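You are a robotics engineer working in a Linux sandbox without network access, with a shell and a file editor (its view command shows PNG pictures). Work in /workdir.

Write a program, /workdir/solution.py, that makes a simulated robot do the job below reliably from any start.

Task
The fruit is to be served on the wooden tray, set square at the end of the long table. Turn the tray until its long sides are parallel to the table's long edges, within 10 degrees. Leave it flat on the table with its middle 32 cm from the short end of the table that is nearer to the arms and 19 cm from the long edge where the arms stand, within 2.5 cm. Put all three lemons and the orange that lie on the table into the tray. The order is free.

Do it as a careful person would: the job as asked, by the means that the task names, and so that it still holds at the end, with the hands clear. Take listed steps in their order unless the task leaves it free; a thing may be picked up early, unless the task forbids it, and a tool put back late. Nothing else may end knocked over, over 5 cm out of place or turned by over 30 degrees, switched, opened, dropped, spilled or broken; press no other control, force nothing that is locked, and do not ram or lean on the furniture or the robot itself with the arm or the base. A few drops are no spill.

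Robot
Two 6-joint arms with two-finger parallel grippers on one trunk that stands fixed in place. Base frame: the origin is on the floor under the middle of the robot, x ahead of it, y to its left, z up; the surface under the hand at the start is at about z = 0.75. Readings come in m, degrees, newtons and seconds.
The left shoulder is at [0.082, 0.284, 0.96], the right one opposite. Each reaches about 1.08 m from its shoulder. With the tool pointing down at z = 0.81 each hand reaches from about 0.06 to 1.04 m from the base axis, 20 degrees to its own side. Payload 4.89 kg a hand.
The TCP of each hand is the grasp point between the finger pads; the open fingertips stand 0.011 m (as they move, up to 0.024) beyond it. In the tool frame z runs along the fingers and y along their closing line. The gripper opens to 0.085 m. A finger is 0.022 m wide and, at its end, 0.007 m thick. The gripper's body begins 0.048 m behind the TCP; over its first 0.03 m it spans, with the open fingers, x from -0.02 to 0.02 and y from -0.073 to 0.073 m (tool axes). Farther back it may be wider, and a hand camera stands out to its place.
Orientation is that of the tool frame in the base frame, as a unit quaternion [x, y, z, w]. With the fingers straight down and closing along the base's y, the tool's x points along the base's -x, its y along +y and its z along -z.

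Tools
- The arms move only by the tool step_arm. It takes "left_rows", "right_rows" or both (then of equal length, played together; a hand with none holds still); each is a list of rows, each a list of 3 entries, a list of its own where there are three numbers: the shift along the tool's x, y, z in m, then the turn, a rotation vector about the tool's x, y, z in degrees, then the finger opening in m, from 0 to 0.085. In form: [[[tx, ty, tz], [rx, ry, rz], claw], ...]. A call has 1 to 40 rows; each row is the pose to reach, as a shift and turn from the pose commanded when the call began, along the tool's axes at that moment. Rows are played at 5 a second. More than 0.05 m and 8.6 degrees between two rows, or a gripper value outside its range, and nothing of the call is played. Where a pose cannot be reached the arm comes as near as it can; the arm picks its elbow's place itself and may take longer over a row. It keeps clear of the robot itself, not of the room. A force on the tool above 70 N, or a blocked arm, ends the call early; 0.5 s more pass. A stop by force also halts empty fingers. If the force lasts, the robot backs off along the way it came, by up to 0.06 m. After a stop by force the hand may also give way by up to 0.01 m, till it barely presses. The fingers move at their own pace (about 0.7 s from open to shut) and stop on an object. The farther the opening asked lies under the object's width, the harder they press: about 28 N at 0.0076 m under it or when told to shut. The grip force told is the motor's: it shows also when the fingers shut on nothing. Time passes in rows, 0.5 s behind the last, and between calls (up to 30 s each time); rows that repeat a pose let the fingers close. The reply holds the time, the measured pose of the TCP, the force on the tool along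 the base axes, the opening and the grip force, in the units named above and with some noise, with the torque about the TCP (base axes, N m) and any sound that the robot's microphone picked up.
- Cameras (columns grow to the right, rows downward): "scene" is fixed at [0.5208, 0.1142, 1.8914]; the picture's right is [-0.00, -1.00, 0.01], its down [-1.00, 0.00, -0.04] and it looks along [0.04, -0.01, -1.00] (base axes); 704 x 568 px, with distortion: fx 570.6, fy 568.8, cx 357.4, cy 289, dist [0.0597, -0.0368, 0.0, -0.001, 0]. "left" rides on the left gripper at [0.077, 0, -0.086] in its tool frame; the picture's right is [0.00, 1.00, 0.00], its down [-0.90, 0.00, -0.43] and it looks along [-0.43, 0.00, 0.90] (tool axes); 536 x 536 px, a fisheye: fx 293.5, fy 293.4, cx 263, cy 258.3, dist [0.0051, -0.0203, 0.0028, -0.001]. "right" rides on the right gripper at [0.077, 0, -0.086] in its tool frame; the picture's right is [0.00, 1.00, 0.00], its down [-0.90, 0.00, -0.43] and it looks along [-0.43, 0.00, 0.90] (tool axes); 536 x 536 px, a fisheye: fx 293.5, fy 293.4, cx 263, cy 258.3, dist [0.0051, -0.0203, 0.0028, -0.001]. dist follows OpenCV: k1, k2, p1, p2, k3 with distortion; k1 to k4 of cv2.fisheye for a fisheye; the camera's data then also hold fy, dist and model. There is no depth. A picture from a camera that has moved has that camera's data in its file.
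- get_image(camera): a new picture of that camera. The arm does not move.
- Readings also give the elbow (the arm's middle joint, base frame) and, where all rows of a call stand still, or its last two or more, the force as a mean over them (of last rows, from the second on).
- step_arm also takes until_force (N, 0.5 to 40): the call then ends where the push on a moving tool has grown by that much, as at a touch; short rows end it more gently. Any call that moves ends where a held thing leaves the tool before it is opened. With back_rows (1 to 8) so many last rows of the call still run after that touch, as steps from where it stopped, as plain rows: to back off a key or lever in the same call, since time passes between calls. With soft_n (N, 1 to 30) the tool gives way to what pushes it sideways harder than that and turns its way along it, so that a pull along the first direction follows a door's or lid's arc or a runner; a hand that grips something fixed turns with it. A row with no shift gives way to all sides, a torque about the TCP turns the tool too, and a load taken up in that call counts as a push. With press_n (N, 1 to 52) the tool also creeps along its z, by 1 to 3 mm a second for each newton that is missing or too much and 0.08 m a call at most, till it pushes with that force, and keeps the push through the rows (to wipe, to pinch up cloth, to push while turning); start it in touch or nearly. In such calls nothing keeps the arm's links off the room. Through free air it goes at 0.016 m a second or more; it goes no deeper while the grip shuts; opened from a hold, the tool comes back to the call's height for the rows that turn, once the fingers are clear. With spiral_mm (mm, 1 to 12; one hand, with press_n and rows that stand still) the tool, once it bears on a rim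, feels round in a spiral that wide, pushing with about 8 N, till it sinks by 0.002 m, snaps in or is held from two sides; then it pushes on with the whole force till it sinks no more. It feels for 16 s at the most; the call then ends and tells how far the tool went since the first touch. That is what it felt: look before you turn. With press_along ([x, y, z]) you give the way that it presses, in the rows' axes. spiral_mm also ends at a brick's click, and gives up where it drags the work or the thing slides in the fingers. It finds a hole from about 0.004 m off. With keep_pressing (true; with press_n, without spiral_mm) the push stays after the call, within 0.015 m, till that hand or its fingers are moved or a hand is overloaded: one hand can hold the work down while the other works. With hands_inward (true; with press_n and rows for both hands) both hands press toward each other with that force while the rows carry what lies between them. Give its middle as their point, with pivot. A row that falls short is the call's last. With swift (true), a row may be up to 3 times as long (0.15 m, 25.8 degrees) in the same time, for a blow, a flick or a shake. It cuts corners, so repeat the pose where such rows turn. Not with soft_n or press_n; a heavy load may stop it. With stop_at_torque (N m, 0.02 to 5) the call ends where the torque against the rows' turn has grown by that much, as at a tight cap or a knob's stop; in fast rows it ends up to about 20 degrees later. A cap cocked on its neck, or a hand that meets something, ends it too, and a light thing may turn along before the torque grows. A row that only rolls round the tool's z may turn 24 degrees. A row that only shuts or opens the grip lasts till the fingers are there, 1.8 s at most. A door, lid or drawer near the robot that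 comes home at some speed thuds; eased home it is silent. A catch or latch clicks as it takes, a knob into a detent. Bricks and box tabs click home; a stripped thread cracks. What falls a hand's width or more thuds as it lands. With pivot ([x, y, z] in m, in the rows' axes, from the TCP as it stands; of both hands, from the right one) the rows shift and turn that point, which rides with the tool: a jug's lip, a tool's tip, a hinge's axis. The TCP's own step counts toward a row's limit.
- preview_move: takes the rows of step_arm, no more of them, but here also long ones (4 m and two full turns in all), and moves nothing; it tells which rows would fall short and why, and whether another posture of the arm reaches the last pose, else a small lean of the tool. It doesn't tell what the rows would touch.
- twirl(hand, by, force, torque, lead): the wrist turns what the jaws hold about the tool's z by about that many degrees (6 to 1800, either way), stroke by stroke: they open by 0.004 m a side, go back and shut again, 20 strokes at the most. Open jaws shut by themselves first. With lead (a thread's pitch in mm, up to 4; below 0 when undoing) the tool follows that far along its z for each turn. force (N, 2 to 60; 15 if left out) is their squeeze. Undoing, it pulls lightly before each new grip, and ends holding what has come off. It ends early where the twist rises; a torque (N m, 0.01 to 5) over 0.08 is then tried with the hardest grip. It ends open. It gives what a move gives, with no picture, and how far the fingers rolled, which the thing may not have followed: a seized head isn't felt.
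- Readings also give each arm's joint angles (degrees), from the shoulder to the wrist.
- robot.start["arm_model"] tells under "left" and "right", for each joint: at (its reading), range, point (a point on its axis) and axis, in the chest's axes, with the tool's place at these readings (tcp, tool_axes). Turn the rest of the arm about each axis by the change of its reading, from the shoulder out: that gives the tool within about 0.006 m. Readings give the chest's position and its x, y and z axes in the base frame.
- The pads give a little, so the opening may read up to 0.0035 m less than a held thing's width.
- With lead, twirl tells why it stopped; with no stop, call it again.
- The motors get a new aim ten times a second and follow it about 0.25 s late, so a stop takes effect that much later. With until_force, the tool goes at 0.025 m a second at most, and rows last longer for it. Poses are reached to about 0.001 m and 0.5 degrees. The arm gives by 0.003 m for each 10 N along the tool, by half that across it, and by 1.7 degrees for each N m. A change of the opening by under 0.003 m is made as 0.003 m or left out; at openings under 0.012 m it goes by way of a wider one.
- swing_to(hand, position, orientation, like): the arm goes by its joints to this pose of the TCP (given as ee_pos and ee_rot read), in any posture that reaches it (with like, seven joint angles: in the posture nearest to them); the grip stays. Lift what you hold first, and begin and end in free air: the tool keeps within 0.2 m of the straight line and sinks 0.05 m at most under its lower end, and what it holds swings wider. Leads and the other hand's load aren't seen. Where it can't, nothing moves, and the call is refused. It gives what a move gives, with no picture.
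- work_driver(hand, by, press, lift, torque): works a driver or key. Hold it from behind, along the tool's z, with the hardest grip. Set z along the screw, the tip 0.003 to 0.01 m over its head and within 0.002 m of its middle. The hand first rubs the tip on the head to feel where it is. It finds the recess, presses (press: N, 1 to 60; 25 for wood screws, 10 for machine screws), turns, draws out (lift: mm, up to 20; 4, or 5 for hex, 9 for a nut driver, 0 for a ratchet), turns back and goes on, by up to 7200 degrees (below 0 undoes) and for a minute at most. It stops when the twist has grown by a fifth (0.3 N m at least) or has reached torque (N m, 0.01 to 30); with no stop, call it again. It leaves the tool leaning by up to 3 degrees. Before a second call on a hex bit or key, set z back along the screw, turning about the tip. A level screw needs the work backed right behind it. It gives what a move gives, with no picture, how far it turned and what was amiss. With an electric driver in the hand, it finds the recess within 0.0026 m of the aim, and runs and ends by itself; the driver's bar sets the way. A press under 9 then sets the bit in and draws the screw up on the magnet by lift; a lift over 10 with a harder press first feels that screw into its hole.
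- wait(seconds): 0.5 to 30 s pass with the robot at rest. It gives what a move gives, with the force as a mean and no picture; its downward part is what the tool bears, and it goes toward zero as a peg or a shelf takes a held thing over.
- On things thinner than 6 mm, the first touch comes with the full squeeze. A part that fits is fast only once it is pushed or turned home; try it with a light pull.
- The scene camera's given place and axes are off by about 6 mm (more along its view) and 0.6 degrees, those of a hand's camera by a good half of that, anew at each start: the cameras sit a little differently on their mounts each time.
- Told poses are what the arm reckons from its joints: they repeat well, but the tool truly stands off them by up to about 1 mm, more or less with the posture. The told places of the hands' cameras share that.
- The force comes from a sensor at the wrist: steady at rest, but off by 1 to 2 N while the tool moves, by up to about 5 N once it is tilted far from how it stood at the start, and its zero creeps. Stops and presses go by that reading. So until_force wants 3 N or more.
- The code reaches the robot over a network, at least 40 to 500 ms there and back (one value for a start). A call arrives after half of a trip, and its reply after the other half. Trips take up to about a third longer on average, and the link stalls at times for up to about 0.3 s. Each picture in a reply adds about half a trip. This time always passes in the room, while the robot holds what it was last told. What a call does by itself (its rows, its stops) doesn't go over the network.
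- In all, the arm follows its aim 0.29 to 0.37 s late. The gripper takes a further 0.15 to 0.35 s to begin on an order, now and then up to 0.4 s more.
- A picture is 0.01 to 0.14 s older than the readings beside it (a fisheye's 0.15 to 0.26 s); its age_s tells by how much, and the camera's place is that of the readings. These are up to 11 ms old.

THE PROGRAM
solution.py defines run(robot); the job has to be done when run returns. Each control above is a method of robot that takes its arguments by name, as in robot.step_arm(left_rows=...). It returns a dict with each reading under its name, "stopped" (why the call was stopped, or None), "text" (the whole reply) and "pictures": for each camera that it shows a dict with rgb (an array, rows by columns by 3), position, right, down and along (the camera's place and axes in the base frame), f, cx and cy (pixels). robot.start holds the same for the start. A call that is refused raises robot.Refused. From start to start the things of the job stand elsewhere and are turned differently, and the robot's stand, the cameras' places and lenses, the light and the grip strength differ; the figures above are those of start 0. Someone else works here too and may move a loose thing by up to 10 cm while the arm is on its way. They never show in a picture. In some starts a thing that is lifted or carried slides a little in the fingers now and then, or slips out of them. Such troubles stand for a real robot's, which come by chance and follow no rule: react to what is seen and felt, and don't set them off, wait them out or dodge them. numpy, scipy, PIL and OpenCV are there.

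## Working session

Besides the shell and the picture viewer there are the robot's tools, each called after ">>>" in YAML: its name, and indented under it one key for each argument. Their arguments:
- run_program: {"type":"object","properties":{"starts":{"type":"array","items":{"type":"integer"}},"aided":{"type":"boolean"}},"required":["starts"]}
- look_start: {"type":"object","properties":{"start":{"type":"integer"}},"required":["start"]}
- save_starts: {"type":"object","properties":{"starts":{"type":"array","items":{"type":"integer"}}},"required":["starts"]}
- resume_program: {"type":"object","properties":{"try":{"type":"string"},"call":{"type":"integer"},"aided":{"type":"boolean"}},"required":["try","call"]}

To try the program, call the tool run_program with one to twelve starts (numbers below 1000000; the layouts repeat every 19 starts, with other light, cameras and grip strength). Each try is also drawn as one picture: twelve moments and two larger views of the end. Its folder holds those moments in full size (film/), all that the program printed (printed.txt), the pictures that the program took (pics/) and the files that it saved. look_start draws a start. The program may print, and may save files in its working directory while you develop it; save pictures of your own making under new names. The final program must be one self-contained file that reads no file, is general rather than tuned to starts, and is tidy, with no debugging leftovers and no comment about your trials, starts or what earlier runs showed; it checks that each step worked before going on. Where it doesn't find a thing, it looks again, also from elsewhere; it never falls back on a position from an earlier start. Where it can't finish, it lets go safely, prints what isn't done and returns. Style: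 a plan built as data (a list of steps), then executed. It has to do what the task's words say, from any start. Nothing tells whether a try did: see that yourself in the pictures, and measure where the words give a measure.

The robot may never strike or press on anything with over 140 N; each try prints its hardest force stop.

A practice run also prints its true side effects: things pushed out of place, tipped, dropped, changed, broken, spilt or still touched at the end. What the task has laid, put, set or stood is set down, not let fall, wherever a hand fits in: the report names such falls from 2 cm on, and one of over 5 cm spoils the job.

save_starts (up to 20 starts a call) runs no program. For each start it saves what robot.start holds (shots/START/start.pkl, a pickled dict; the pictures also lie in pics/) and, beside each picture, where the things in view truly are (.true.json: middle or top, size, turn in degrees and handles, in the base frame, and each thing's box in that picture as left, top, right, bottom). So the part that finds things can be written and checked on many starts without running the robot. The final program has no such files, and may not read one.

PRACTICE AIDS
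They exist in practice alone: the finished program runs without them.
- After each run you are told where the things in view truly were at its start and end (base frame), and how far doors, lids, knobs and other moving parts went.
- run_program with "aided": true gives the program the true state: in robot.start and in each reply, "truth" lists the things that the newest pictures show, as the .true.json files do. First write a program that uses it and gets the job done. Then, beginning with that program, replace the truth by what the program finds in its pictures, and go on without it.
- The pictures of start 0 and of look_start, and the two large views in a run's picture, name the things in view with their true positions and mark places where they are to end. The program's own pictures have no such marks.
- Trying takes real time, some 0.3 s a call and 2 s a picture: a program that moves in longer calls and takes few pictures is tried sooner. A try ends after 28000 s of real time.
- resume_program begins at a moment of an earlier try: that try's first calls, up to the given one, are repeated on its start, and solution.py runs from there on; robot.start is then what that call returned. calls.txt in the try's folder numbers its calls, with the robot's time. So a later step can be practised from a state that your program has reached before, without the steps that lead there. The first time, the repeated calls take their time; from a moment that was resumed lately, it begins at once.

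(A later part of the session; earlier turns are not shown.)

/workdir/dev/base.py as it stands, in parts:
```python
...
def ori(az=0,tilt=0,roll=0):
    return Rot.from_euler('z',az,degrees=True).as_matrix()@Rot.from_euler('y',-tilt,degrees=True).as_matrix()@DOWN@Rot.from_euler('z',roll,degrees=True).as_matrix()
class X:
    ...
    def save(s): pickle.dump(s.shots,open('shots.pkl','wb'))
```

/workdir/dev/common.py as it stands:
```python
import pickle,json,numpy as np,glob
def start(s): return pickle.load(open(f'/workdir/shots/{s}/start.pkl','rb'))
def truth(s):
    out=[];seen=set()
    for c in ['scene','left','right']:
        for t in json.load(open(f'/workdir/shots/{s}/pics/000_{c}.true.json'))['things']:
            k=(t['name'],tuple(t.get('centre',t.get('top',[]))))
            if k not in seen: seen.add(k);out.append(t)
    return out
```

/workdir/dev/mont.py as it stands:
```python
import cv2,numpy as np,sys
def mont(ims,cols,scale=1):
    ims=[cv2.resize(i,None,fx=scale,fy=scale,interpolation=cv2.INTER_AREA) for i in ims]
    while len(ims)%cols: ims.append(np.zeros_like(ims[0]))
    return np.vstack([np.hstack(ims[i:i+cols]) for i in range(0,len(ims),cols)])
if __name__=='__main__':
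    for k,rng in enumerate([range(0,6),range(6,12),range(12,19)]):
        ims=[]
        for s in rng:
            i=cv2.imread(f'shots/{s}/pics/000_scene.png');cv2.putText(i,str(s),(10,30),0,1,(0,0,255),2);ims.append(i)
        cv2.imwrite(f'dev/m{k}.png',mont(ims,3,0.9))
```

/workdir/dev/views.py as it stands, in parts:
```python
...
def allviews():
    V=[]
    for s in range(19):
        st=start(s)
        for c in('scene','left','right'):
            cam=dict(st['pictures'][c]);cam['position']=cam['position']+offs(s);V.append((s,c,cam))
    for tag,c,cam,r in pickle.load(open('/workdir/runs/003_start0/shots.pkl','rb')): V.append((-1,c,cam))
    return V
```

View /workdir/dev/a.png

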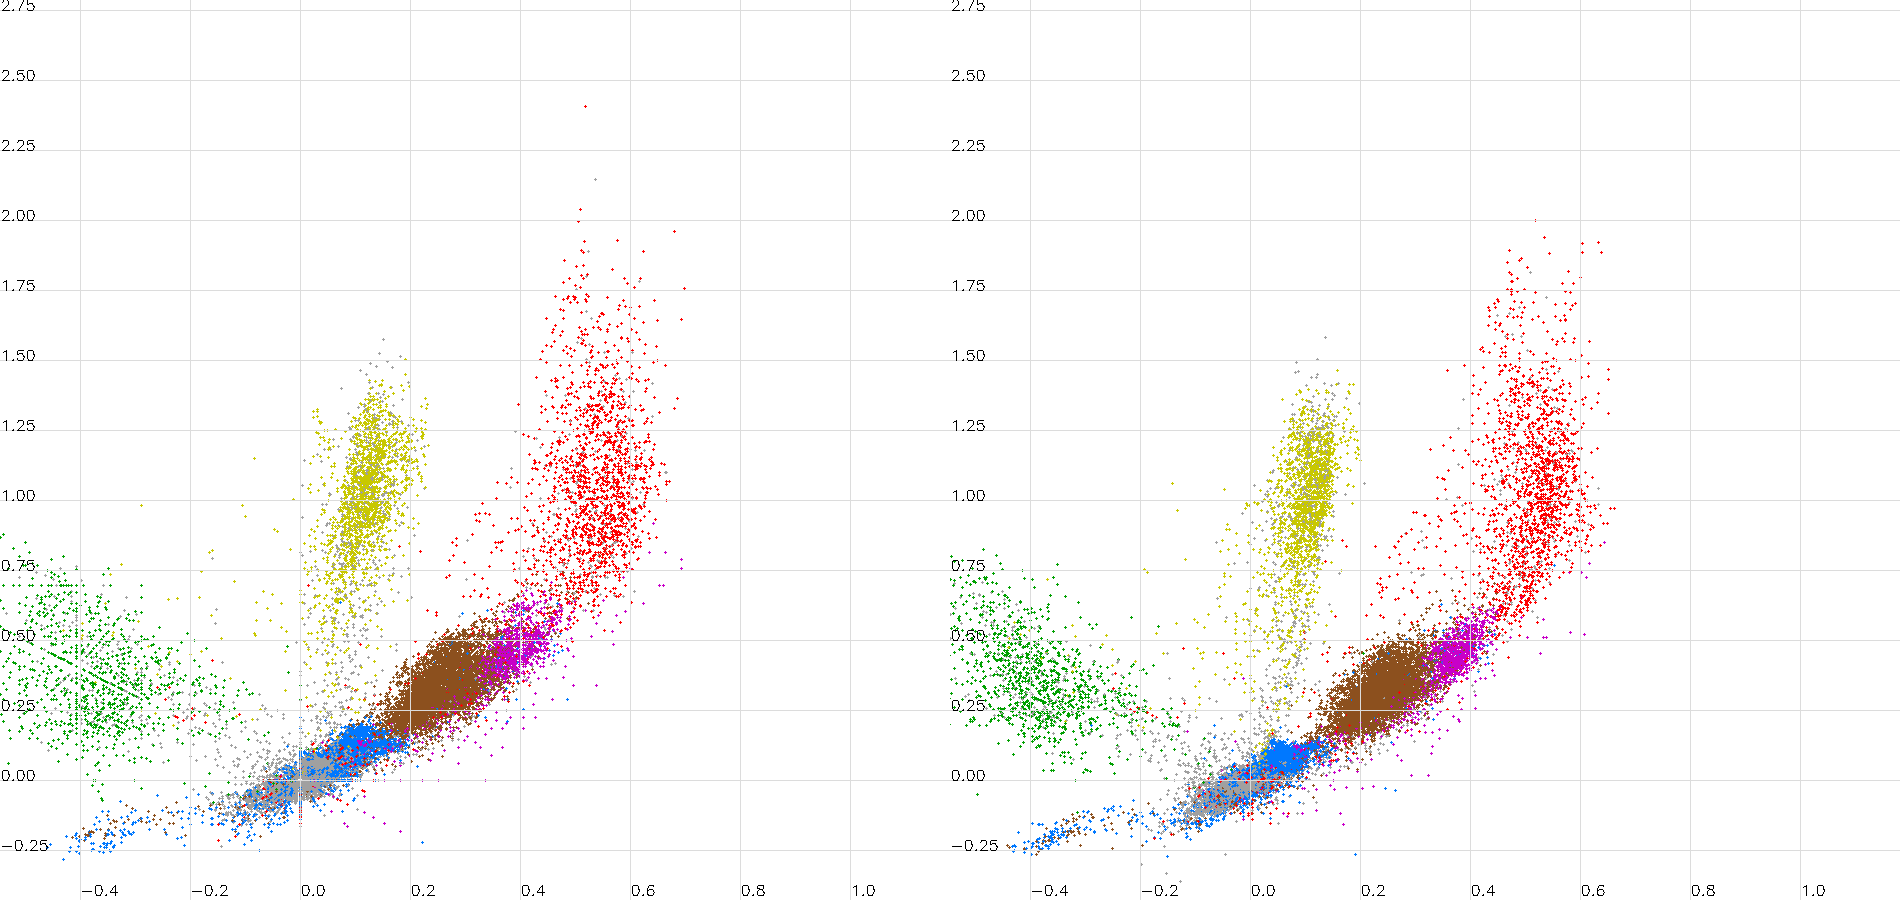

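```bash
cd /workdir; cat > dev/p1_head.py <<'E'
"""Set the wooden tray square at the table's end and serve the fruit on it.

The cameras find the table's corner, the tray, the fruit and what stands in the way.
From that a plan is made as a list of steps. Each step is checked as it is done, and
after any surprise the robot looks again and plans anew.
"""
import itertools
from collections import namedtuple

import cv2
import numpy as np
from scipy import ndimage
from scipy.spatial import ConvexHull
from scipy.spatial.transform import Rotation

# The job. Lengths are in metres, angles in radians.
TABLE_Z = 0.75
FROM_EDGE, FROM_END = 0.19, 0.32
WANTED = {"lemon": 3, "orange": 1}

# The things. The tray's x runs across it and its y along it, as the base's do when it is square.
TRAY_HALF = np.array([0.15, 0.225])
TRAY_WALL, TRAY_FLOOR = 0.011, 0.011
SIDE_HEIGHT, END_HEIGHT, END_FLAT = 0.048, 0.065, 0.075
FRUIT_RADIUS = {"lemon": (0.021, 0.032), "orange": (0.029, 0.040)}

HANDS = ("left", "right")
CAMERAS = ("scene",) + HANDS
UP = np.array([0.0, 0.0, 1.0])
OPEN = 0.085


def unit(vectors):
    return vectors / np.maximum(np.linalg.norm(vectors, axis=-1, keepdims=True), 1e-12)


def to_base(frame, local):
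    """Points given in a frame (x, y, yaw) that lies on the table, in the base frame."""
    c, s = np.cos(frame[2]), np.sin(frame[2])
    return np.asarray(local) @ [[c, s, 0], [-s, c, 0], [0, 0, 1]] + [frame[0], frame[1], TABLE_Z]


def to_frame(frame, points):
    c, s = np.cos(frame[2]), np.sin(frame[2])
    return (np.asarray(points) - [frame[0], frame[1], TABLE_Z]) @ [[c, -s, 0], [s, c, 0], [0, 0, 1]]


def grid(xs, ys, zs):
    return np.stack(np.meshgrid(xs, ys, zs, indexing="ij"), -1)


def half_turns_off(angle):
    return (angle + np.pi / 2) % np.pi - np.pi / 2


E
cat > dev/p2_see.py <<'E'
# ---------------------------------------------------------------- pictures

class View:
    """One picture with its camera, its colours and the robot's own parts that block it."""

    def __init__(self, camera, picture, blockers):
        self.camera, self.picture = camera, picture
        self.fisheye = picture.get("model") == "fisheye"
        self.focal = np.array([picture["f"], picture.get("fy", picture["f"])], float)
        self.middle = np.array([picture["cx"], picture["cy"]], float)
        self.dist = np.array(picture.get("dist", np.zeros(5)), float)
        self.mount(np.zeros(6))
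        self.blockers = blockers[np.linalg.norm(blockers[:, :3] - self.origin, axis=1) > blockers[:, 3] + 0.004]

        self.rgb = cv2.GaussianBlur(picture["rgb"].astype(np.float32), (0, 0), 0.8) + 4
        self.size = np.array(self.rgb.shape[1::-1])
        some = self.rgb[::4, ::4].reshape(-1, 3)
        pale = some[(some.min(1) > 70) & (some.max(1) < 250) & (some.max(1) < 1.45 * some.min(1))]
        pale = pale[pale.sum(1) >= np.median(pale.sum(1))] if len(pale) > 50 else np.full((1, 3), 180.0)
        logs = np.log(self.rgb) - np.median(np.log(pale), 0).astype(np.float32)
        self.light = logs.mean(2)
        self.red = logs[..., 0] - logs[..., 1]
        self.yellow = logs[..., 1] - logs[..., 2]
        self.warm = self.red + self.yellow

    def mount(self, error):
        """Correct the told place of the camera by a shift and a turn along its own axes."""
        axes = np.array([self.picture[name] for name in ("right", "down", "along")], float)
        self.origin = np.asarray(self.picture["position"], float) + error[:3] @ axes
        self.axes = Rotation.from_rotvec(error[3:]).as_matrix() @ axes

    def _bend(self, angle):
        return angle * np.polyval(np.append(self.dist[3::-1], 1), angle ** 2)

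    def project(self, points):
        """The pixels of points, and whether they lie in the picture."""
        x, y, z = np.moveaxis((points - self.origin) @ self.axes.T, -1, 0)
        aside = np.hypot(x, y) + 1e-12
        angle = np.arctan2(aside, z)
        if self.fisheye:
            flat = np.stack([x, y], -1) * (self._bend(angle) / aside)[..., None]
        else:
            k1, k2, p1, p2, k3 = self.dist
            x, y = x / np.maximum(z, 1e-3), y / np.maximum(z, 1e-3)
            r2 = x * x + y * y
            gain = np.polyval([k3, k2, k1, 1], r2)
            flat = np.stack([x * gain + 2 * p1 * x * y + p2 * (r2 + 2 * x * x),
                             y * gain + 2 * p2 * x * y + p1 * (r2 + 2 * y * y)], -1)
        pixels = flat * self.focal + self.middle
        inside = (pixels > 2).all(-1) & (pixels < self.size - 3).all(-1)
        return pixels, inside & (angle < (1.0 if self.fisheye else 0.88))

    def rays(self, pixels):
        flat = (np.asarray(pixels, float) - self.middle) / self.focal
        if self.fisheye:
            bent = np.linalg.norm(flat, axis=1)
            angle = bent.copy()
            for _ in range(5):
                angle += bent - self._bend(angle)
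            return np.column_stack([unit(flat) * np.sin(angle)[:, None], np.cos(angle)]) @ self.axes
        flat = cv2.undistortPoints(flat[:, None], np.eye(3), self.dist)[:, 0]
        return unit(np.column_stack([flat, np.ones(len(flat))])) @ self.axes

    def open_to(self, points):
        """Whether no part of the robot stands between the camera and the points."""
        rays = points - self.origin
        far = np.linalg.norm(rays, axis=-1)
        free = np.ones(far.shape, bool)
        for *centre, radius in self.blockers:
            offset = centre - self.origin
            along = rays @ offset / far
            free &= ~((along > 0) & (along < far) & (offset @ offset - along ** 2 < radius ** 2))
        return free

    def sample(self, image, points):
        """The image's values where the points show, and whether they do show."""
        pixels, inside = self.project(points)
        return read(image, pixels), inside & self.open_to(points)

    def wood(self):
        return (self.warm > 0.3) & (self.red > 0.1) & (self.yellow < 0.25 + 1.3 * self.red)

    def leaves(self):
        return (self.red < -0.1) & (self.yellow > 0.03) & (self.light < -0.4)

    def peel(self, kind):
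        if kind == "lemon":
            return (self.yellow > 0.33 + 1.6 * np.maximum(self.red, 0)) & (self.red > -0.1) & (self.red < 0.27)
        return (self.red > 0.28) & (self.warm > 1.02) & (self.yellow > 0.5) & (self.light > -1.7)


def read(image, pixels):
    where = np.moveaxis(pixels[..., ::-1], -1, 0)
    if image.ndim == 3:
        return np.stack([read(image[..., k], pixels) for k in range(3)], -1)
    return ndimage.map_coordinates(image.astype(np.float32, copy=False), where, order=1, mode="nearest")


# ---------------------------------------------------------------- tray and table

TRAY_CORNERS = np.array([[sx * x, sy * TRAY_HALF[1], z] for sx in (-1, 1) for sy in (-1, 1)
                         for x, z in ((TRAY_HALF[0], 0), (TRAY_HALF[0], SIDE_HEIGHT), (END_FLAT, END_HEIGHT))])


def search_tray(views):
    """The tray's rough frame, from a rectangle matched to the wood seen from above, or None."""
    cell = 0.006
    plane = grid(np.arange(0.2, 1.3, cell), np.arange(-0.5, 1.0, cell), [TABLE_Z + SIDE_HEIGHT])[:, :, 0]
    votes, count = np.zeros(plane.shape[:2]), np.zeros(plane.shape[:2])
    for view in views:
        wood, seen = view.sample(view.wood() | view.peel("lemon"), plane)
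        votes += seen * (2 * wood - 1)
        count += seen
    votes = (votes / np.maximum(count, 1)).astype(np.float32)
    span = np.arange(-55, 56) * cell
    best, frame = 0.3, None
    for yaw in np.radians(np.arange(-90, 90, 2)):
        out = (np.abs(to_frame((0, 0, yaw), grid(span, span, [0])[:, :, 0])[..., :2]) - TRAY_HALF).max(-1)
        body, band, ring = out < 0, (out < 0) & (out > -0.03), (out >= 0) & (out < 0.03)
        shape = 0.4 * body / body.sum() + 0.3 * band / band.sum() - 0.3 * ring / ring.sum()
        score = cv2.filter2D(votes, -1, shape.astype(np.float32), borderType=cv2.BORDER_CONSTANT)
        if score.max() > max(best, 0.5):
            best = score.max()
            frame = np.append(plane[np.unravel_index(score.argmax(), score.shape)][:2], yaw)
    return frame


def cloth_likeness(view):
    """High on the white cloth, low on the floor, and little changed by sun or shade."""
    return view.light - 3.0 * view.warm


def search_table(views, tray):
    """The frame of the table's near left corner, from straight cloth edges round the tray, or None."""
    cell, reach = 0.003, 4
    xs, ys = np.arange(-0.42, 0.42, cell), np.arange(-0.6, 0.5, cell)
    plane = grid(xs, ys, [0.0])[:, :, 0]
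    points = to_base((tray[0], tray[1], 0), plane)
    steps = []
    for axis, inward in ((0, 1), (1, -1)):
        agreed = np.full(plane.shape[:2], np.inf)
        for view in views:
            cloth, seen = view.sample(cloth_likeness(view), points)
            seen &= view.sample(view.warm, points)[0] < 0.3
            cloth = ndimage.uniform_filter(cloth, 3)
            seen = ndimage.minimum_filter(seen, 2 * reach + 1)
            step = inward * (np.roll(cloth, -reach // 2, axis) - np.roll(cloth, reach // 2, axis))
            agreed = np.where(seen, np.minimum(agreed, step), agreed)
        steps.append(np.clip(np.where(np.isfinite(agreed), agreed, 0), -0.3, 0.9))
    best, frame = 0, None
    for yaw in np.radians(np.arange(-15, 15.1, 0.75)):
        local = to_frame((0, 0, yaw), plane)
        lines = []
        for axis, inward in ((0, 1), (1, -1)):
            bins = np.round(-inward * local[..., axis] / cell).astype(int)
            use = bins > 0.03 / cell
            strength = np.bincount(bins[use], steps[axis][use]) * cell
            lines.append((strength.max(), -inward * strength.argmax() * cell))
        (edge, x), (end, y) = lines
        if min(edge, end) > 0.05 and edge + end > best:
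            best, frame = edge + end, np.append(to_base((tray[0], tray[1], yaw), [x, y, 0])[:2], yaw)
    return frame


def tray_outline(view, tray):
    """Points on the tray's outline in this view, in its frame, each with a point a little further along."""
    eye = to_frame(tray, view.origin)
    flat = eye[:2] + (TRAY_CORNERS[:, :2] - eye[:2]) * (eye[2] / (eye[2] - TRAY_CORNERS[:, 2:]))
    hull = TRAY_CORNERS[ConvexHull(flat).vertices]
    points, ahead = [], []
    for a, b in zip(hull, np.roll(hull, -1, 0)):
        length = np.linalg.norm(b - a)
        if length > 0.05 and (a[1] == b[1] or (a[0] == b[0] and a[2] == b[2] < END_HEIGHT)):
            run = a + np.arange(0.012, length - 0.01, 0.01)[:, None] * (b - a) / length
            points.extend(run)
            ahead.extend(run + 0.001 * (b - a) / length)
    return np.array(points), np.array(ahead)


def table_outline(view, table):
    """The same for the table top's edges, where the camera is far enough in that no hanging cloth shows."""
    eye = to_frame(table, view.origin)
    run = np.arange(0.02, 0.8, 0.01)[:, None]
    points, ahead = np.empty((0, 3)), np.empty((0, 3))
    for depth, way, turn in ((eye[0], [0, -1, 0], 1), (-eye[1], [1, 0, 0], -1)):
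        if depth > 0.16 * eye[2]:
            line = run[:55] * way if turn < 0 else run * way
            points, ahead = np.vstack([points, line]), np.vstack([ahead, line + 0.001 * turn * np.array(way)])
    return points, ahead


def find_edges(view, points, ahead, reach, of_tray):
    """Search across an outline for the true edge: pixels, outward normals, offsets, found, visible."""
    pixels, inside = view.project(points)
    along = unit(view.project(ahead)[0] - pixels)
    normal = np.column_stack([-along[:, 1], along[:, 0]])
    offsets = np.arange(-reach - 3, reach + 3.1, 0.5)
    across = pixels[:, None] + offsets[:, None] * normal[:, None]
    warm = read(view.warm, across)
    signal = np.clip(warm, 0.1, 0.55) if of_tray else read(cloth_likeness(view), across)
    smooth = ndimage.uniform_filter1d(signal, 5, axis=1)
    drop = smooth[:, 2:-10] - smooth[:, 10:-2]
    at, rows = drop.argmax(1) + 6, np.arange(len(points))
    if of_tray:
        found = drop.max(1) > 0.15
    else:
        found = (drop.max(1) > 0.3) & (warm[rows, at - 6] < 0.2) & (warm[rows, at + 6] < 0.35)
    colours = read(view.rgb, across[rows[:, None], at[:, None] + np.arange(-6, 7)])
    contrast = colours[:, :2].mean(1) - colours[:, -2:].mean(1)
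    share = np.einsum("nkc,nc->nk", colours - colours[:, -2:].mean(1, keepdims=True), contrast)
    share = np.clip(share / ((contrast ** 2).sum(1, keepdims=True) + 1e-6), 0, 1)
    offset = offsets[at] + 0.5 * (share.sum(1) - 6.5)
    visible = inside & view.open_to(points)
    return pixels, normal, offset, found & visible, visible


class Gauge:
    """The tray's frame, the table's frame and the cameras' mounting errors, fitted together to edges."""

    TRAY, TABLE = slice(0, 3), slice(3, 6)
    MOUNT = {camera: slice(6 + 6 * k, 12 + 6 * k) for k, camera in enumerate(CAMERAS)}

    def __init__(self):
        self.state = np.zeros(24)
        self.spread = np.diag(np.repeat([0.05, 0.05, 0.005, 0.007, 0.0025, 0.004, 0.0025, 0.004], 3) ** 2)
        self.has_table = False

    @property
    def tray(self):
        return self.state[self.TRAY].copy()

    @property
    def table(self):
        return self.state[self.TABLE].copy()

    def mounted(self, view, state=None):
        view.mount((self.state if state is None else state)[self.MOUNT[view.camera]])
        return view

    def set_table(self, frame):
        self.state[self.TABLE], self.has_table = frame, True

    def _equations(self, view, part, state, reach):
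        outline = tray_outline if part == self.TRAY else table_outline
        points, ahead = outline(self.mounted(view, state), state[part])
        if not len(points):
            return np.empty((0, 24)), np.empty(0), 0
        pixels, normal, offset, found, visible = find_edges(
            view, to_base(state[part], points), to_base(state[part], ahead), reach, part == self.TRAY)
        slopes = np.zeros((len(points), 24))
        for k in np.r_[part, self.MOUNT[view.camera]]:
            nudged = state + 1e-5 * np.eye(24)[k]
            moved = self.mounted(view, nudged).project(to_base(nudged[part], points))[0]
            slopes[:, k] = ((moved - pixels) * normal).sum(1) / 1e-5
        return slopes[found], offset[found], visible.sum()

    def fit(self, views, tray):
        """Refine all from a guess of the tray's frame. Nothing is kept unless the tray's outline fits."""
        prior, spread = self.state.copy(), self.spread.copy()
        prior[self.TRAY] = tray
        spread[self.TRAY], spread[:, self.TRAY] = 0, 0
        spread[self.TRAY, self.TRAY] = np.eye(3) * 0.05 ** 2
        known, state = np.linalg.inv(spread), prior.copy()
        parts = [self.TRAY, self.TABLE] if self.has_table else [self.TRAY]
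        for reach in (16, 8, 4, 3):
            sets = [self._equations(view, part, state, reach) for part in parts for view in views]
            slopes, offsets = np.vstack([s[0] for s in sets]), np.concatenate([s[1] for s in sets])
            step = np.zeros(24)
            for scale in np.geomspace(reach, 1.0, 6):
                weights = 1 / (1 + ((offsets - slopes @ step) / scale) ** 2) ** 2 / 2.0 ** 2
                information = known + slopes.T @ (slopes * weights[:, None])
                step = np.linalg.solve(information, known @ (prior - state) + slopes.T @ (weights * offsets))
            state += step
        on_tray = sets[:len(views)]
        agree = sum((np.abs(s[1]) < 1.5).sum() for s in on_tray)
        spread = np.linalg.inv(information)
        good = agree > max(30, 0.55 * sum(s[2] for s in on_tray)) and spread[0, 0] + spread[1, 1] < 0.007 ** 2
        if good:
            self.state, self.spread = state, spread
        for view in views:
            self.mounted(view)
        return good


# ---------------------------------------------------------------- fruit

Fruit = namedtuple("Fruit", "kind centre radius heading in_tray doubt")


def over_tray(tray, point):
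    return bool((np.abs(to_frame(tray, point)[:2]) < TRAY_HALF).all())


def round_patches(mask):
    """The pixels of each roundish patch of a mask; patches that touch are told apart."""
    mask = cv2.morphologyEx(mask.astype(np.uint8), cv2.MORPH_OPEN, np.ones((3, 3), np.uint8))
    labels, _ = ndimage.label(ndimage.binary_fill_holes(mask))
    for number, box in enumerate(ndimage.find_objects(labels), 1):
        patch = np.pad(labels[box] == number, 1)
        depth = ndimage.distance_transform_edt(patch)[patch]
        pixels = np.argwhere(patch)[:, ::-1] + [box[1].start - 1, box[0].start - 1]
        cores, left = [], depth.copy()
        while left.max() > max(4, 0.62 * depth.max()):
            core = left.argmax()
            cores.append(np.linalg.norm(pixels - pixels[core], axis=1) / depth[core])
            left[cores[-1] < 1.3] = 0
        for k, distance in enumerate(cores):
            yield pixels[(np.argmin(cores, 0) == k) & (distance < 2)]


def measure_fruit(view, kind, pixels, tray):
    """A fruit resting on the table or in the tray that would look like these pixels, or None."""
    rays = view.rays(pixels)
    sight = unit(rays.mean(0))
    if sight[2] > -0.25:
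        return None
    level = unit(np.cross(UP, sight + [1e-6, 0, 0]))
    basis = np.array([level, np.cross(sight, level)])
    flat = (rays @ basis.T / (rays @ sight)[:, None]).astype(np.float32)
    hull = cv2.convexHull(flat * 1000)
    shape = cv2.moments(hull)
    if shape["m00"] <= 0:
        return None
    sight = unit(sight + np.array([shape["m10"], shape["m01"]]) / shape["m00"] / 1000 @ basis)
    sizes, ways = np.linalg.eigh(np.array([[shape["mu20"], shape["mu11"]], [shape["mu11"], shape["mu02"]]]))
    short, long = np.sin(np.arctan(2 * np.sqrt(sizes / shape["m00"]) / 1000 + 0.7 / view.focal[0]))
    half = short if kind == "lemon" else (short + long) / 2
    for floor in (TRAY_FLOOR, 0):
        distance = (view.origin[2] - TABLE_Z - floor) / (half - sight[2])
        centre = view.origin + distance * sight
        if over_tray(tray, centre):
            break
    radius, (least, most) = distance * half, FRUIT_RADIUS[kind]
    if not 0.7 * least < radius < 1.1 * most or long > 2.0 * short:
        return None
    axis = ways[:, 1] @ basis
    axis -= sight * axis[2] / sight[2]
    rim = centre + 1.15 * distance * long * np.array([[np.cos(t), np.sin(t)] for t in np.arange(12) * np.pi / 6]) @ basis
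    whole = (least < radius < most and long < (1.45 if kind == "lemon" else 1.12) * short
             and len(pixels) > 0.92 * cv2.contourArea(cv2.convexHull(pixels.astype(np.int32)))
             and view.project(rim)[1].all() and view.open_to(rim).all())
    doubt = distance / -sight[2] + (0 if whole else 2)
    return Fruit(kind, centre, float(np.clip(radius, least, most)), np.arctan2(axis[1], axis[0]), floor > 0, doubt)


def find_fruit(views, tray, table):
    """Every fruit on the table or in the tray, each from the view that shows it best."""
    seen = [measure_fruit(view, kind, pixels, tray)
            for view in views for kind in WANTED for pixels in round_patches(view.peel(kind))]
    found = []
    for fruit in sorted(filter(None, seen), key=lambda fruit: fruit.doubt):
        x, y, _ = to_frame(table, fruit.centre)
        apart = 0.04 if fruit.doubt < 2 else 0.05
        if ((fruit.in_tray or (0 < x < 0.65 and -1.2 < y < 0))
                and all(np.linalg.norm(fruit.centre - other.centre) > apart for other in found)):
            found.append(fruit)
    return found


E
cat > dev/p3_arm.py <<'E'
# ---------------------------------------------------------------- the robot's shape

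Pose = namedtuple("Pose", "position axes")


def facing(heading=0.0, tilt=0.0):
    """Tool axes with the fingers down, swung forward by tilt and then round the vertical by heading."""
    turns = np.stack(np.broadcast_arrays(heading, -np.asarray(tilt)), -1)
    return Rotation.from_euler("ZY", turns).as_matrix() @ np.diag([-1.0, 1.0, -1.0])


def fingertip(gap):
    """How far the fingertips stand beyond the TCP at this opening."""
    return 0.0243 - 0.057 * (1 - np.cos(np.arcsin(gap / 0.114 - 0.094)))


def hand_balls(gap):
    """Balls (x, y, z, radius) in the tool frame that cover the fingers, the body and the camera."""
    tip, inner = fingertip(gap), gap / 2
    finger = np.array([[0.006, inner + 0.004, tip - 0.005, 0.006], [-0.006, inner + 0.004, tip - 0.005, 0.006],
                       [0, inner + 0.008, tip - 0.022, 0.012], [0, inner + 0.014, tip - 0.041, 0.017],
                       [0, 0.03 + 0.52 * inner, -0.056, 0.022], [0, 0.03 + 0.25 * inner, -0.08, 0.027]])
    body = [[0, 0, -0.1, 0.042], [0, 0, -0.13, 0.044], [0, 0, -0.165, 0.044], [0, 0, -0.2, 0.046],
            [0, 0, -0.242, 0.056], [0, 0, -0.27, 0.046], [0.082, 0, -0.098, 0.024], [0.06, 0, -0.125, 0.024]]
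    return np.vstack([finger, finger * [1, -1, 1, 1], body])


FINGER_BALLS = 12


class Arm:
    """Where an arm's links are for given poses of its tool, with the elbow up."""

    def __init__(self, start, hand):
        model = start["arm_model"][hand]
        points, hinge = np.array(model["point"]), np.array(model["axis"][1])
        self.shoulder = np.array(start["chest position"]) + np.append(points[0, :2], points[1, 2])
        self.upper, self.fore = (np.linalg.norm(np.cross(points[b] - points[a], hinge)) for a, b in ((1, 3), (3, 4)))
        self.aside = (points[5] - points[0]) @ hinge
        to_tcp, tool_z = np.array(model["tcp"]) - points[5], np.array(model["axis"][6])
        self.hand_length = abs(to_tcp @ tool_z)
        self.wrist_length = np.linalg.norm(np.cross(to_tcp, tool_z))

    def balls(self, poses, gap):
        """For a row of poses: the balls' centres, their radii, and whether each pose is in easy reach."""
        position, axes = np.reshape(poses.position, (-1, 3)), np.reshape(poses.axes, (-1, 3, 3))
        wrist = position - self.hand_length * axes[:, :, 2]
        out = wrist - self.shoulder
        swing = np.arctan2(out[:, 1], out[:, 0]) - np.arcsin(np.clip(self.aside / np.hypot(*out[:, :2].T), -1, 1))
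        hinge = np.column_stack([-np.sin(swing), np.cos(swing), 0 * swing])
        link = unit(np.cross(axes[:, :, 2], hinge))
        knuckle = wrist - self.wrist_length * link
        fore_end = knuckle - self.aside * hinge
        span = np.linalg.norm(fore_end - self.shoulder, axis=1, keepdims=True)
        way = (fore_end - self.shoulder) / span
        ahead = np.minimum((span ** 2 + self.upper ** 2 - self.fore ** 2) / (2 * span), self.upper)
        elbow = self.shoulder + ahead * way + np.sqrt(self.upper ** 2 - ahead ** 2) * np.cross(way, hinge)
        links = [(wrist + knuckle) / 2, knuckle, knuckle - 0.025 * link, (knuckle + fore_end) / 2,
                 fore_end, fore_end - 0.15 * self.aside * hinge]
        links += [fore_end + share * (elbow - fore_end) for share in np.arange(1, 7) / 6]
        hand = hand_balls(gap)
        centres = np.concatenate([position[:, None] + np.einsum("nij,kj->nki", axes, hand[:, :3]),
                                  np.stack(links, 1)], 1)
        radii = np.concatenate([hand[:, 3], [0.048, 0.056, 0.046, 0.048, 0.056, 0.046], np.full(6, 0.05)])
        easy = ((span[:, 0] < self.upper + self.fore - 0.012) & (span[:, 0] > 0.22)
                & ((link * axes[:, :, 0]).sum(1) < np.cos(np.radians(25))))
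        return centres, radii, easy

    def body(self, pose, gap):
        centres, radii, _ = self.balls(pose, gap)
        return np.column_stack([centres[0], radii])


def read_pose(reading, hand):
    return Pose(np.array(reading[hand + "_ee_pos"], float), Rotation.from_quat(reading[hand + "_ee_rot"]).as_matrix())


E
cat > dev/lib.py <<'E'
import sys,glob,pickle,json,time
sys.path.insert(0,'/workdir/dev')
from common import start,truth
from mont import mont
for f in sorted(glob.glob('/workdir/dev/p[0-9]_*.py')): exec(compile(open(f).read(),f,'exec'))
def mkview(st,reading,c,pic):
    B=np.vstack([Arm(st,h).body(read_pose(reading,h),reading[h+'_finger_gap']) for h in HANDS])
    return View(c,pic,B)
def true_frames(s):
    T=truth(s%19);te=[t for t in T if t['name']=='table end'][0]['top']
    return np.array([te[0]+.047,te[1]+.16,np.radians(-17)]),np.array([te[0]-.15,te[1]+.375,0]),T
E
cat > dev/t1.py <<'E'
from lib import *
np.set_printoptions(precision=1,suppress=True,linewidth=160)
ims=[]
for s in range(19):
    st=start(s);t0=time.time()
    V=[mkview(st,st,c,st['pictures'][c]) for c in CAMERAS]
    tt,tb,T=true_frames(s)
    fr=search_tray(V);g=Gauge();ok=g.fit(V,fr)
    k=np.array([1000,1000,57.3])
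    F=find_fruit(V,g.tray,tb)
    out=[]
    for f in F:
        t=min([t for t in T if t['name'] in WANTED],key=lambda t:np.linalg.norm(f.centre-t['centre']))
        out.append(f"{f.kind[0]}{(f.centre-t['centre'])[:2]*1000} r{(f.radius-t['size'][1]/2)*1000:.1f} a{np.degrees(half_turns_off(f.heading-np.radians(t['yaw']))):.0f} d{f.doubt:.1f}")
    print(s,ok,(fr-tt)*k,(g.tray-tt)*k,f'{time.time()-t0:.1f}s',*out)
    if s<4:
      for v in V:
        im=v.picture['rgb'].copy()
        im[v.peel('lemon')]=(0,255,0);im[v.peel('orange')]=(255,0,255)
        h,w=im.shape[:2];px=np.stack(np.meshgrid(np.arange(w),np.arange(h)),-1).reshape(-1,2)
        b=~v.open_to(v.origin+v.rays(px)*(1.1 if v.camera=='scene' else .3)).reshape(h,w);im[b]=im[b]//2+np.array([0,0,120],'u1')
        p,_=tray_outline(v,g.tray)
        for q in v.project(to_base(g.tray,p))[0]:cv2.circle(im,tuple(np.round(q).astype(int)),1,(255,0,0),-1)
        ims.append(cv2.resize(im[...,::-1],(480,450)))
cv2.imwrite('/workdir/dev/a.png',mont(ims,4))
E
cd dev; python3 t1.py
```

```text
0 True [-3. 10.  1.] [ 1.8 -1.2 -0.2] 0.4s l[-2.   5.9] r0.0 a-1 d0.4 l[1.2 4. ] r-1.1 a-2 d0.5 l[-2.6  4.4] r0.2 a-5 d0.5 o[2.1 1.8] r-2.4 a4 d1.3
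1 True [ 1. -6.  1.] [-4.2 -4.3 -0.1] 0.3s l[-1.5  0.5] r-0.5 a-4 d0.5 l[ 0.7 -1.3] r-0.9 a-2 d0.5 l[-3.7 -0.5] r0.4 a-8 d0.8 o[ 7.1 -1.3] r-3.9 a-53 d1.0
2 True [-5. -4. -1.] [-4.9 -7.1 -0.5] 0.3s l[ 1.9 -3.4] r-0.4 a-4 d0.4 l[-1.1 -7.5] r-0.8 a-4 d0.6 l[-2.8 -1.4] r-0.4 a-16 d0.8 o[ 6.7 -4.1] r-3.5 a24 d1.0
3 True [-3.  8.  1.] [ 0.6 -2.8 -0.2] 0.3s l[1.  1.8] r0.5 a-10 d0.5 l[3.7 1.7] r-0.6 a-5 d0.5 l[-0.7  0.9] r0.7 a-3 d0.8 o[ 7.6 -1.6] r-2.6 a-7 d0.9
4 True [-1. -6. -1.] [-8.6 -6.7  0.2] 0.3s l[-5.1  6.8] r-0.3 a-1 d0.4 l[-3.9  2.7] r-1.1 a-1 d0.4 l[-11.4   6.1] r-0.2 a-6 d0.5 o[-7.8  2. ] r-2.8 a-26 d0.6
5 True [-5.  0.  1.] [-2.9 -5.4 -0.1] 0.3s l[-3.  -5.6] r0.4 a1 d0.5 l[ 3.5 -5.1] r-1.0 a-4 d0.6 l[-0.6  0.5] r-0.8 a-11 d0.7 o[7.5 0.5] r-4.2 a-16 d1.0
6 True [-3. -8.  1.] [-6.2  0.4 -0. ] 0.3s l[-4.1  6.6] r-0.1 a-3 d0.5 l[-5.7  5. ] r-0.7 a-5 d0.7 o[-4.8  1.3] r-4.4 a-53 d1.0 l[ 0.1 -2. ] r0.0 a-1 d1.2
7 True [-1. 10.  1.] [-2.2 -3.9  0.1] 0.3s l[1.9 7. ] r-0.5 a-4 d0.3 l[-3.3  7. ] r-0.3 a-11 d0.4 l[ 2.  -0.7] r-1.1 a-10 d0.5 o[-3.4  3.7] r-3.1 a-33 d1.6
8 True [-7. -6. -1.] [-0.3  0.3  0.1] 0.3s l[-4.9  3.9] r0.4 a-3 d0.3 l[-1.7  2.5] r-0.4 a-1 d0.4 l[-6.1  3.5] r0.4 a-5 d0.5 o[1.2 2.4] r-2.1 a2 d0.6
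9 True [3. 6. 1.] [ 0.4 -7.4  0.1] 0.4s l[-1.6 -0.5] r-1.1 a-4 d0.4 l[-0.3  0.3] r-0.1 a-4 d0.4 l[-2.1 -0.7] r0.3 a-14 d0.8 o[1.2 2.3] r-2.3 a77 d1.1
10 True [-3. -4. -1.] [-5.2 -5.5 -0.2] 0.4s l[-0.2  2. ] r0.6 a-4 d0.4 l[ 0.8 -1.9] r-0.4 a-6 d0.5 l[-4.4  4.3] r-0.1 a-11 d0.6 o[0.1 1.1] r-3.2 a-24 d0.8
11 True [ 1.  8. -1.] [ 0.7 -5.6 -0.1] 0.3s l[-3.9 -0.2] r0.4 a-3 d0.3 l[-3.1 -1.8] r0.4 a-5 d0.5 l[-1.5  2.5] r-0.9 a-7 d0.5 o[-2.6  1.3] r-2.6 a8 d1.1
12 True [-3. -6.  1.] [-3.2 -4.8 -0.4] 0.4s l[ 0.5 -5.4] r-0.2 a-0 d0.5 l[ 0.8 -5.5] r-0.7 a-6 d0.6 l[-3.7 -0.3] r0.3 a-2 d0.7 o[ 4.3 -2.5] r-3.4 a-30 d0.9
13 True [-5.  6.  1.] [-1.8 -5.3  0.1] 0.4s l[ 3.5 -4.9] r-0.1 a-5 d0.5 l[ 3.7 -3.7] r-0.6 a-7 d0.6 l[-1.5  1.3] r0.8 a5 d0.7 o[ 7.3 -1.3] r-2.6 a-42 d1.0
14 True [3. 6. 1.] [ 4.8 -0.4  0.2] 0.3s l[1.7 5.8] r0.2 a-2 d0.4 l[4.3 1.9] r-1.0 a-8 d0.5 l[0.1 4.2] r0.0 a3 d0.6 o[8.  2.7] r-2.9 a-1 d0.7
15 True [ 3. 12.  1.] [-3.8 -4.5  0.1] 0.3s l[ 1.7 -1.9] r-1.1 a-5 d0.4 l[-0.   5.1] r-0.1 a-5 d0.4 l[-5.   3.8] r-0.5 a3 d0.7 o[ 2.4 -0.3] r-3.5 a15 d0.9
16 True [ 1. 16.  1.] [-3.8 -2.9  0.2] 0.3s l[-1.8  3.6] r0.1 a-3 d0.3 l[-0.3  4.2] r-0.9 a-2 d0.5 l[-3.9  3.7] r-0.6 a-5 d0.5 o[-5.5 -1.9] r-2.8 a-47 d1.5
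17 True [ -7. -12.   1.] [-3.5 -4.8  0.2] 0.4s l[1.6 4.6] r-0.2 a-3 d0.4 l[-3.   4.3] r-0.1 a2 d0.7 l[ 1.9 -6.5] r-1.0 a-3 d0.9 o[3.2 1.5] r-3.5 a20 d0.9
18 True [-3. -2. -1.] [-4.  -6.4 -0.3] 0.3s l[-4.2  5.1] r-0.3 a-1 d0.4 l[-7.  -1.1] r-1.1 a-5 d0.5 l[-7.9  3. ] r-1.0 a-11 d0.6 o[-9.  -0.2] r-2.9 a-8 d1.3
```

View /workdir/dev/a.png

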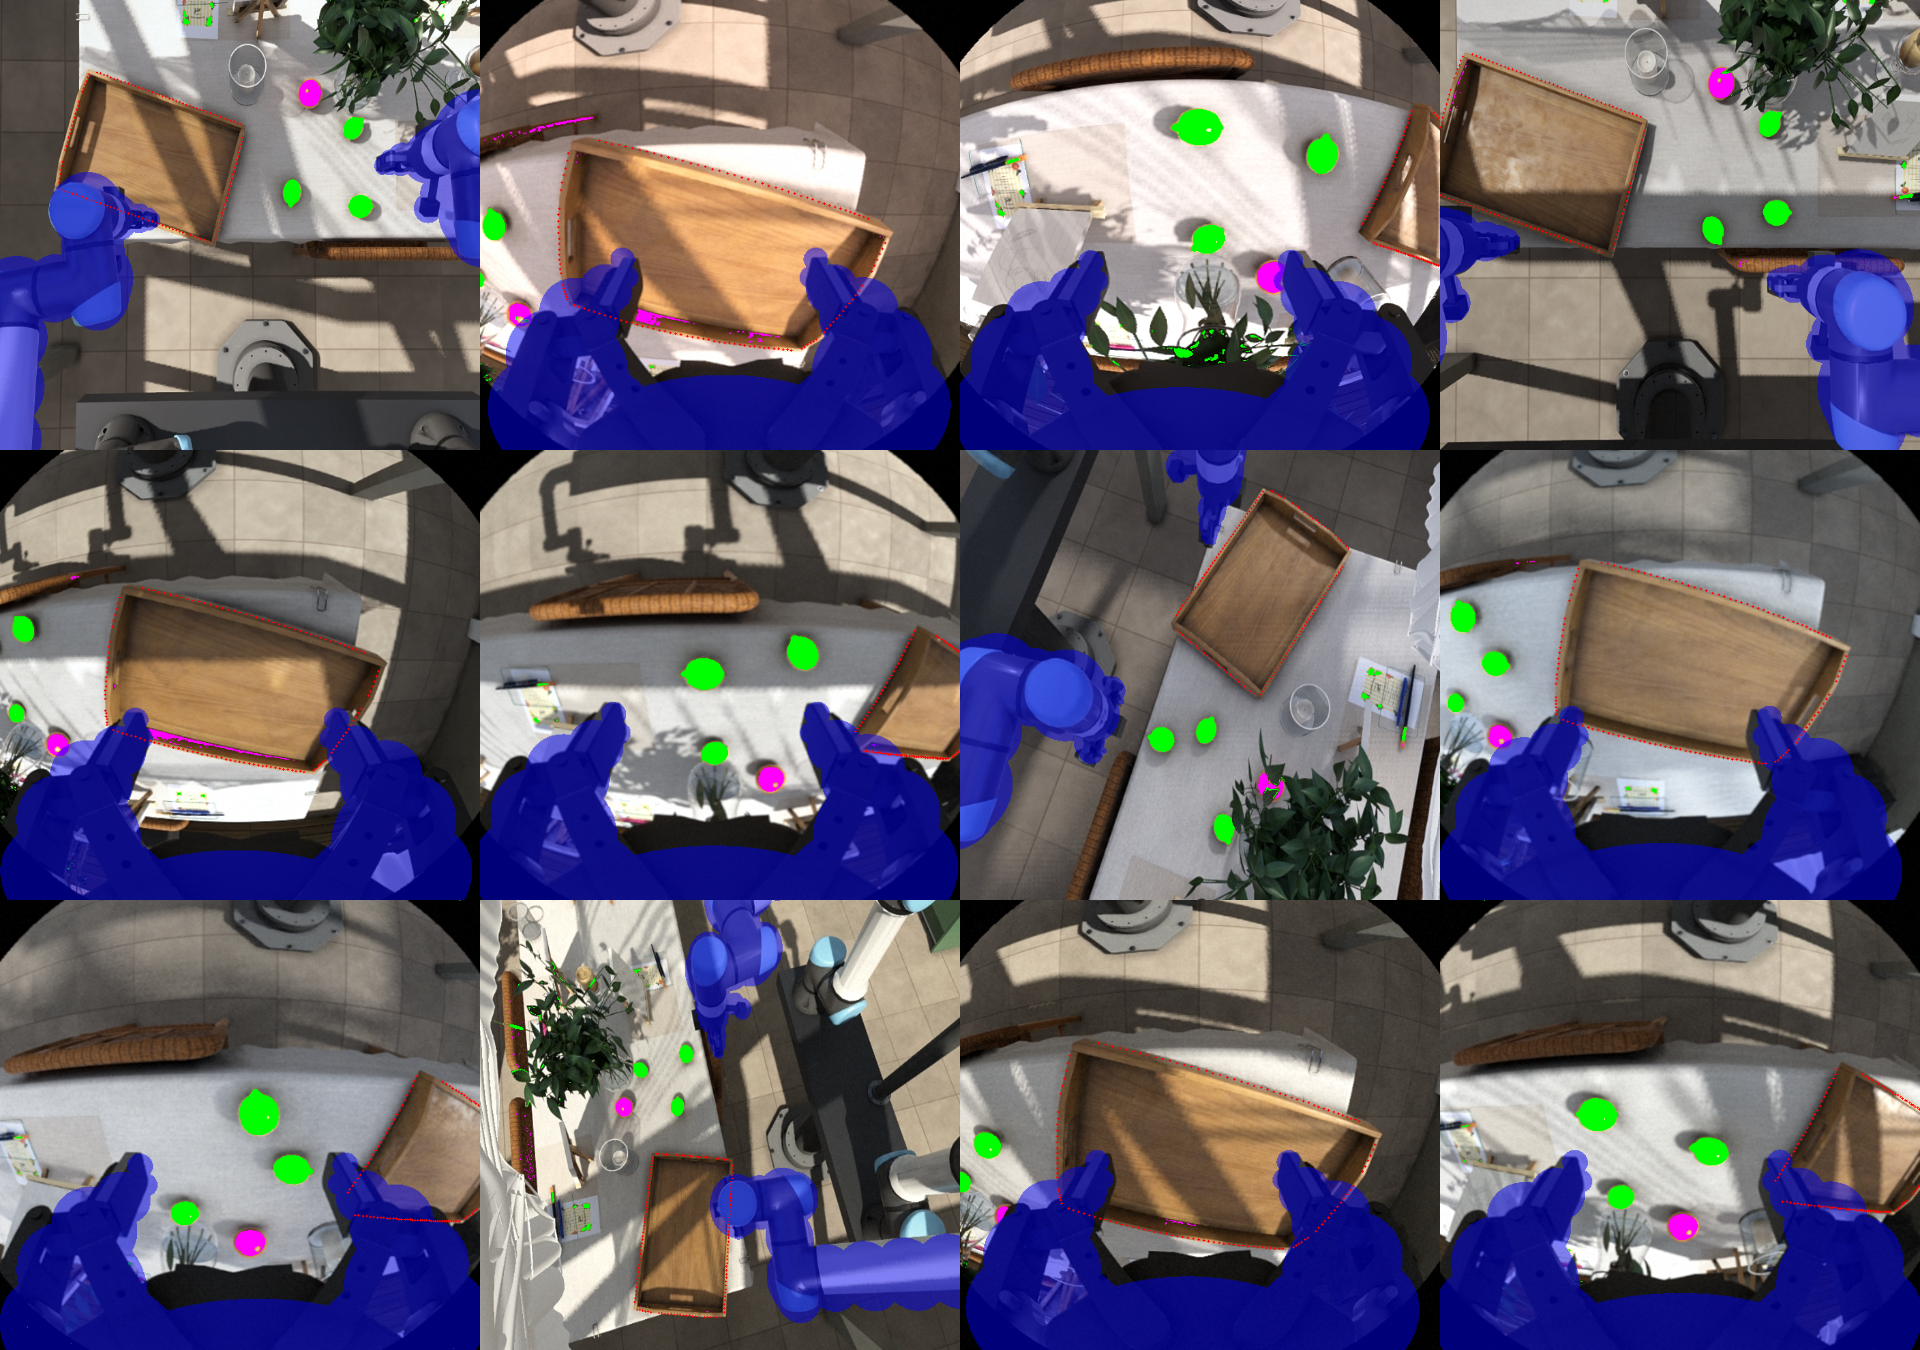

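```bash
cd /workdir; cat dev/p1_head.py dev/p2_see.py dev/p3_arm.py dev/base.py > solution.py; cat >> solution.py <<'E'
def run(robot):
    x=X(robot);A=np.array;st=robot.start
    def view(c,pic):
        B=np.vstack([Arm(st,h).body(read_pose(x.last,h),x.last[h+'_finger_gap']) for h in HANDS])
        return View(c,pic,B)
    def look(c,tag):
        p=robot.get_image(camera=c)['pictures'][c]
        x.shots.append((tag,c,p,{k:v for k,v in x.last.items() if k!='pictures'}));return view(c,p)
    for c in CAMERAS: x.shots.append(('start',c,st['pictures'][c],{k:v for k,v in st.items() if k!='pictures'}))
    V=[view(c,st['pictures'][c]) for c in CAMERAS]
    t=search_tray(V)
    def go(**k):
        x.go(**k);x.last=robot.wait(seconds=0.5)
    go(left=(A([t[0],t[1],1.05]),ori()),right=(A([t[0]-.2,t[1]-.6,1.05]),ori()))
    v=look('left','L1')
    tb=search_table([v],t);print(t,tb)
    if tb is None: tb=A([t[0]-.197,t[1]+.215,0])
    ex,ey=tb[:2]
    go(left=(A([ex+.13,ey-.22,1.03]),ori(-80)));look('left','L2')
    go(left=(A([ex+.22,ey-.38,1.0]),ori(-70,35)),right=(A([ex-.05,ey-.85,1.05]),ori()));look('left','L3')
    go(left=(A([ex-.12,ey+.05,1.08]),ori()),right=(A([ex+.13,ey-.62,1.0]),ori(0,10)));look('right','R1')
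    go(right=(A([ex+.12,ey-.60,1.0]),ori(-30,35)));look('right','R2')
    go(right=(A([ex+.09,ey-.87,1.0]),ori(20,30)));look('right','R3')
    go(right=(A([ex-.15,ey-.95,1.08]),ori()));look('scene','S')
    x.save()
E
```

```text
(no output)
```

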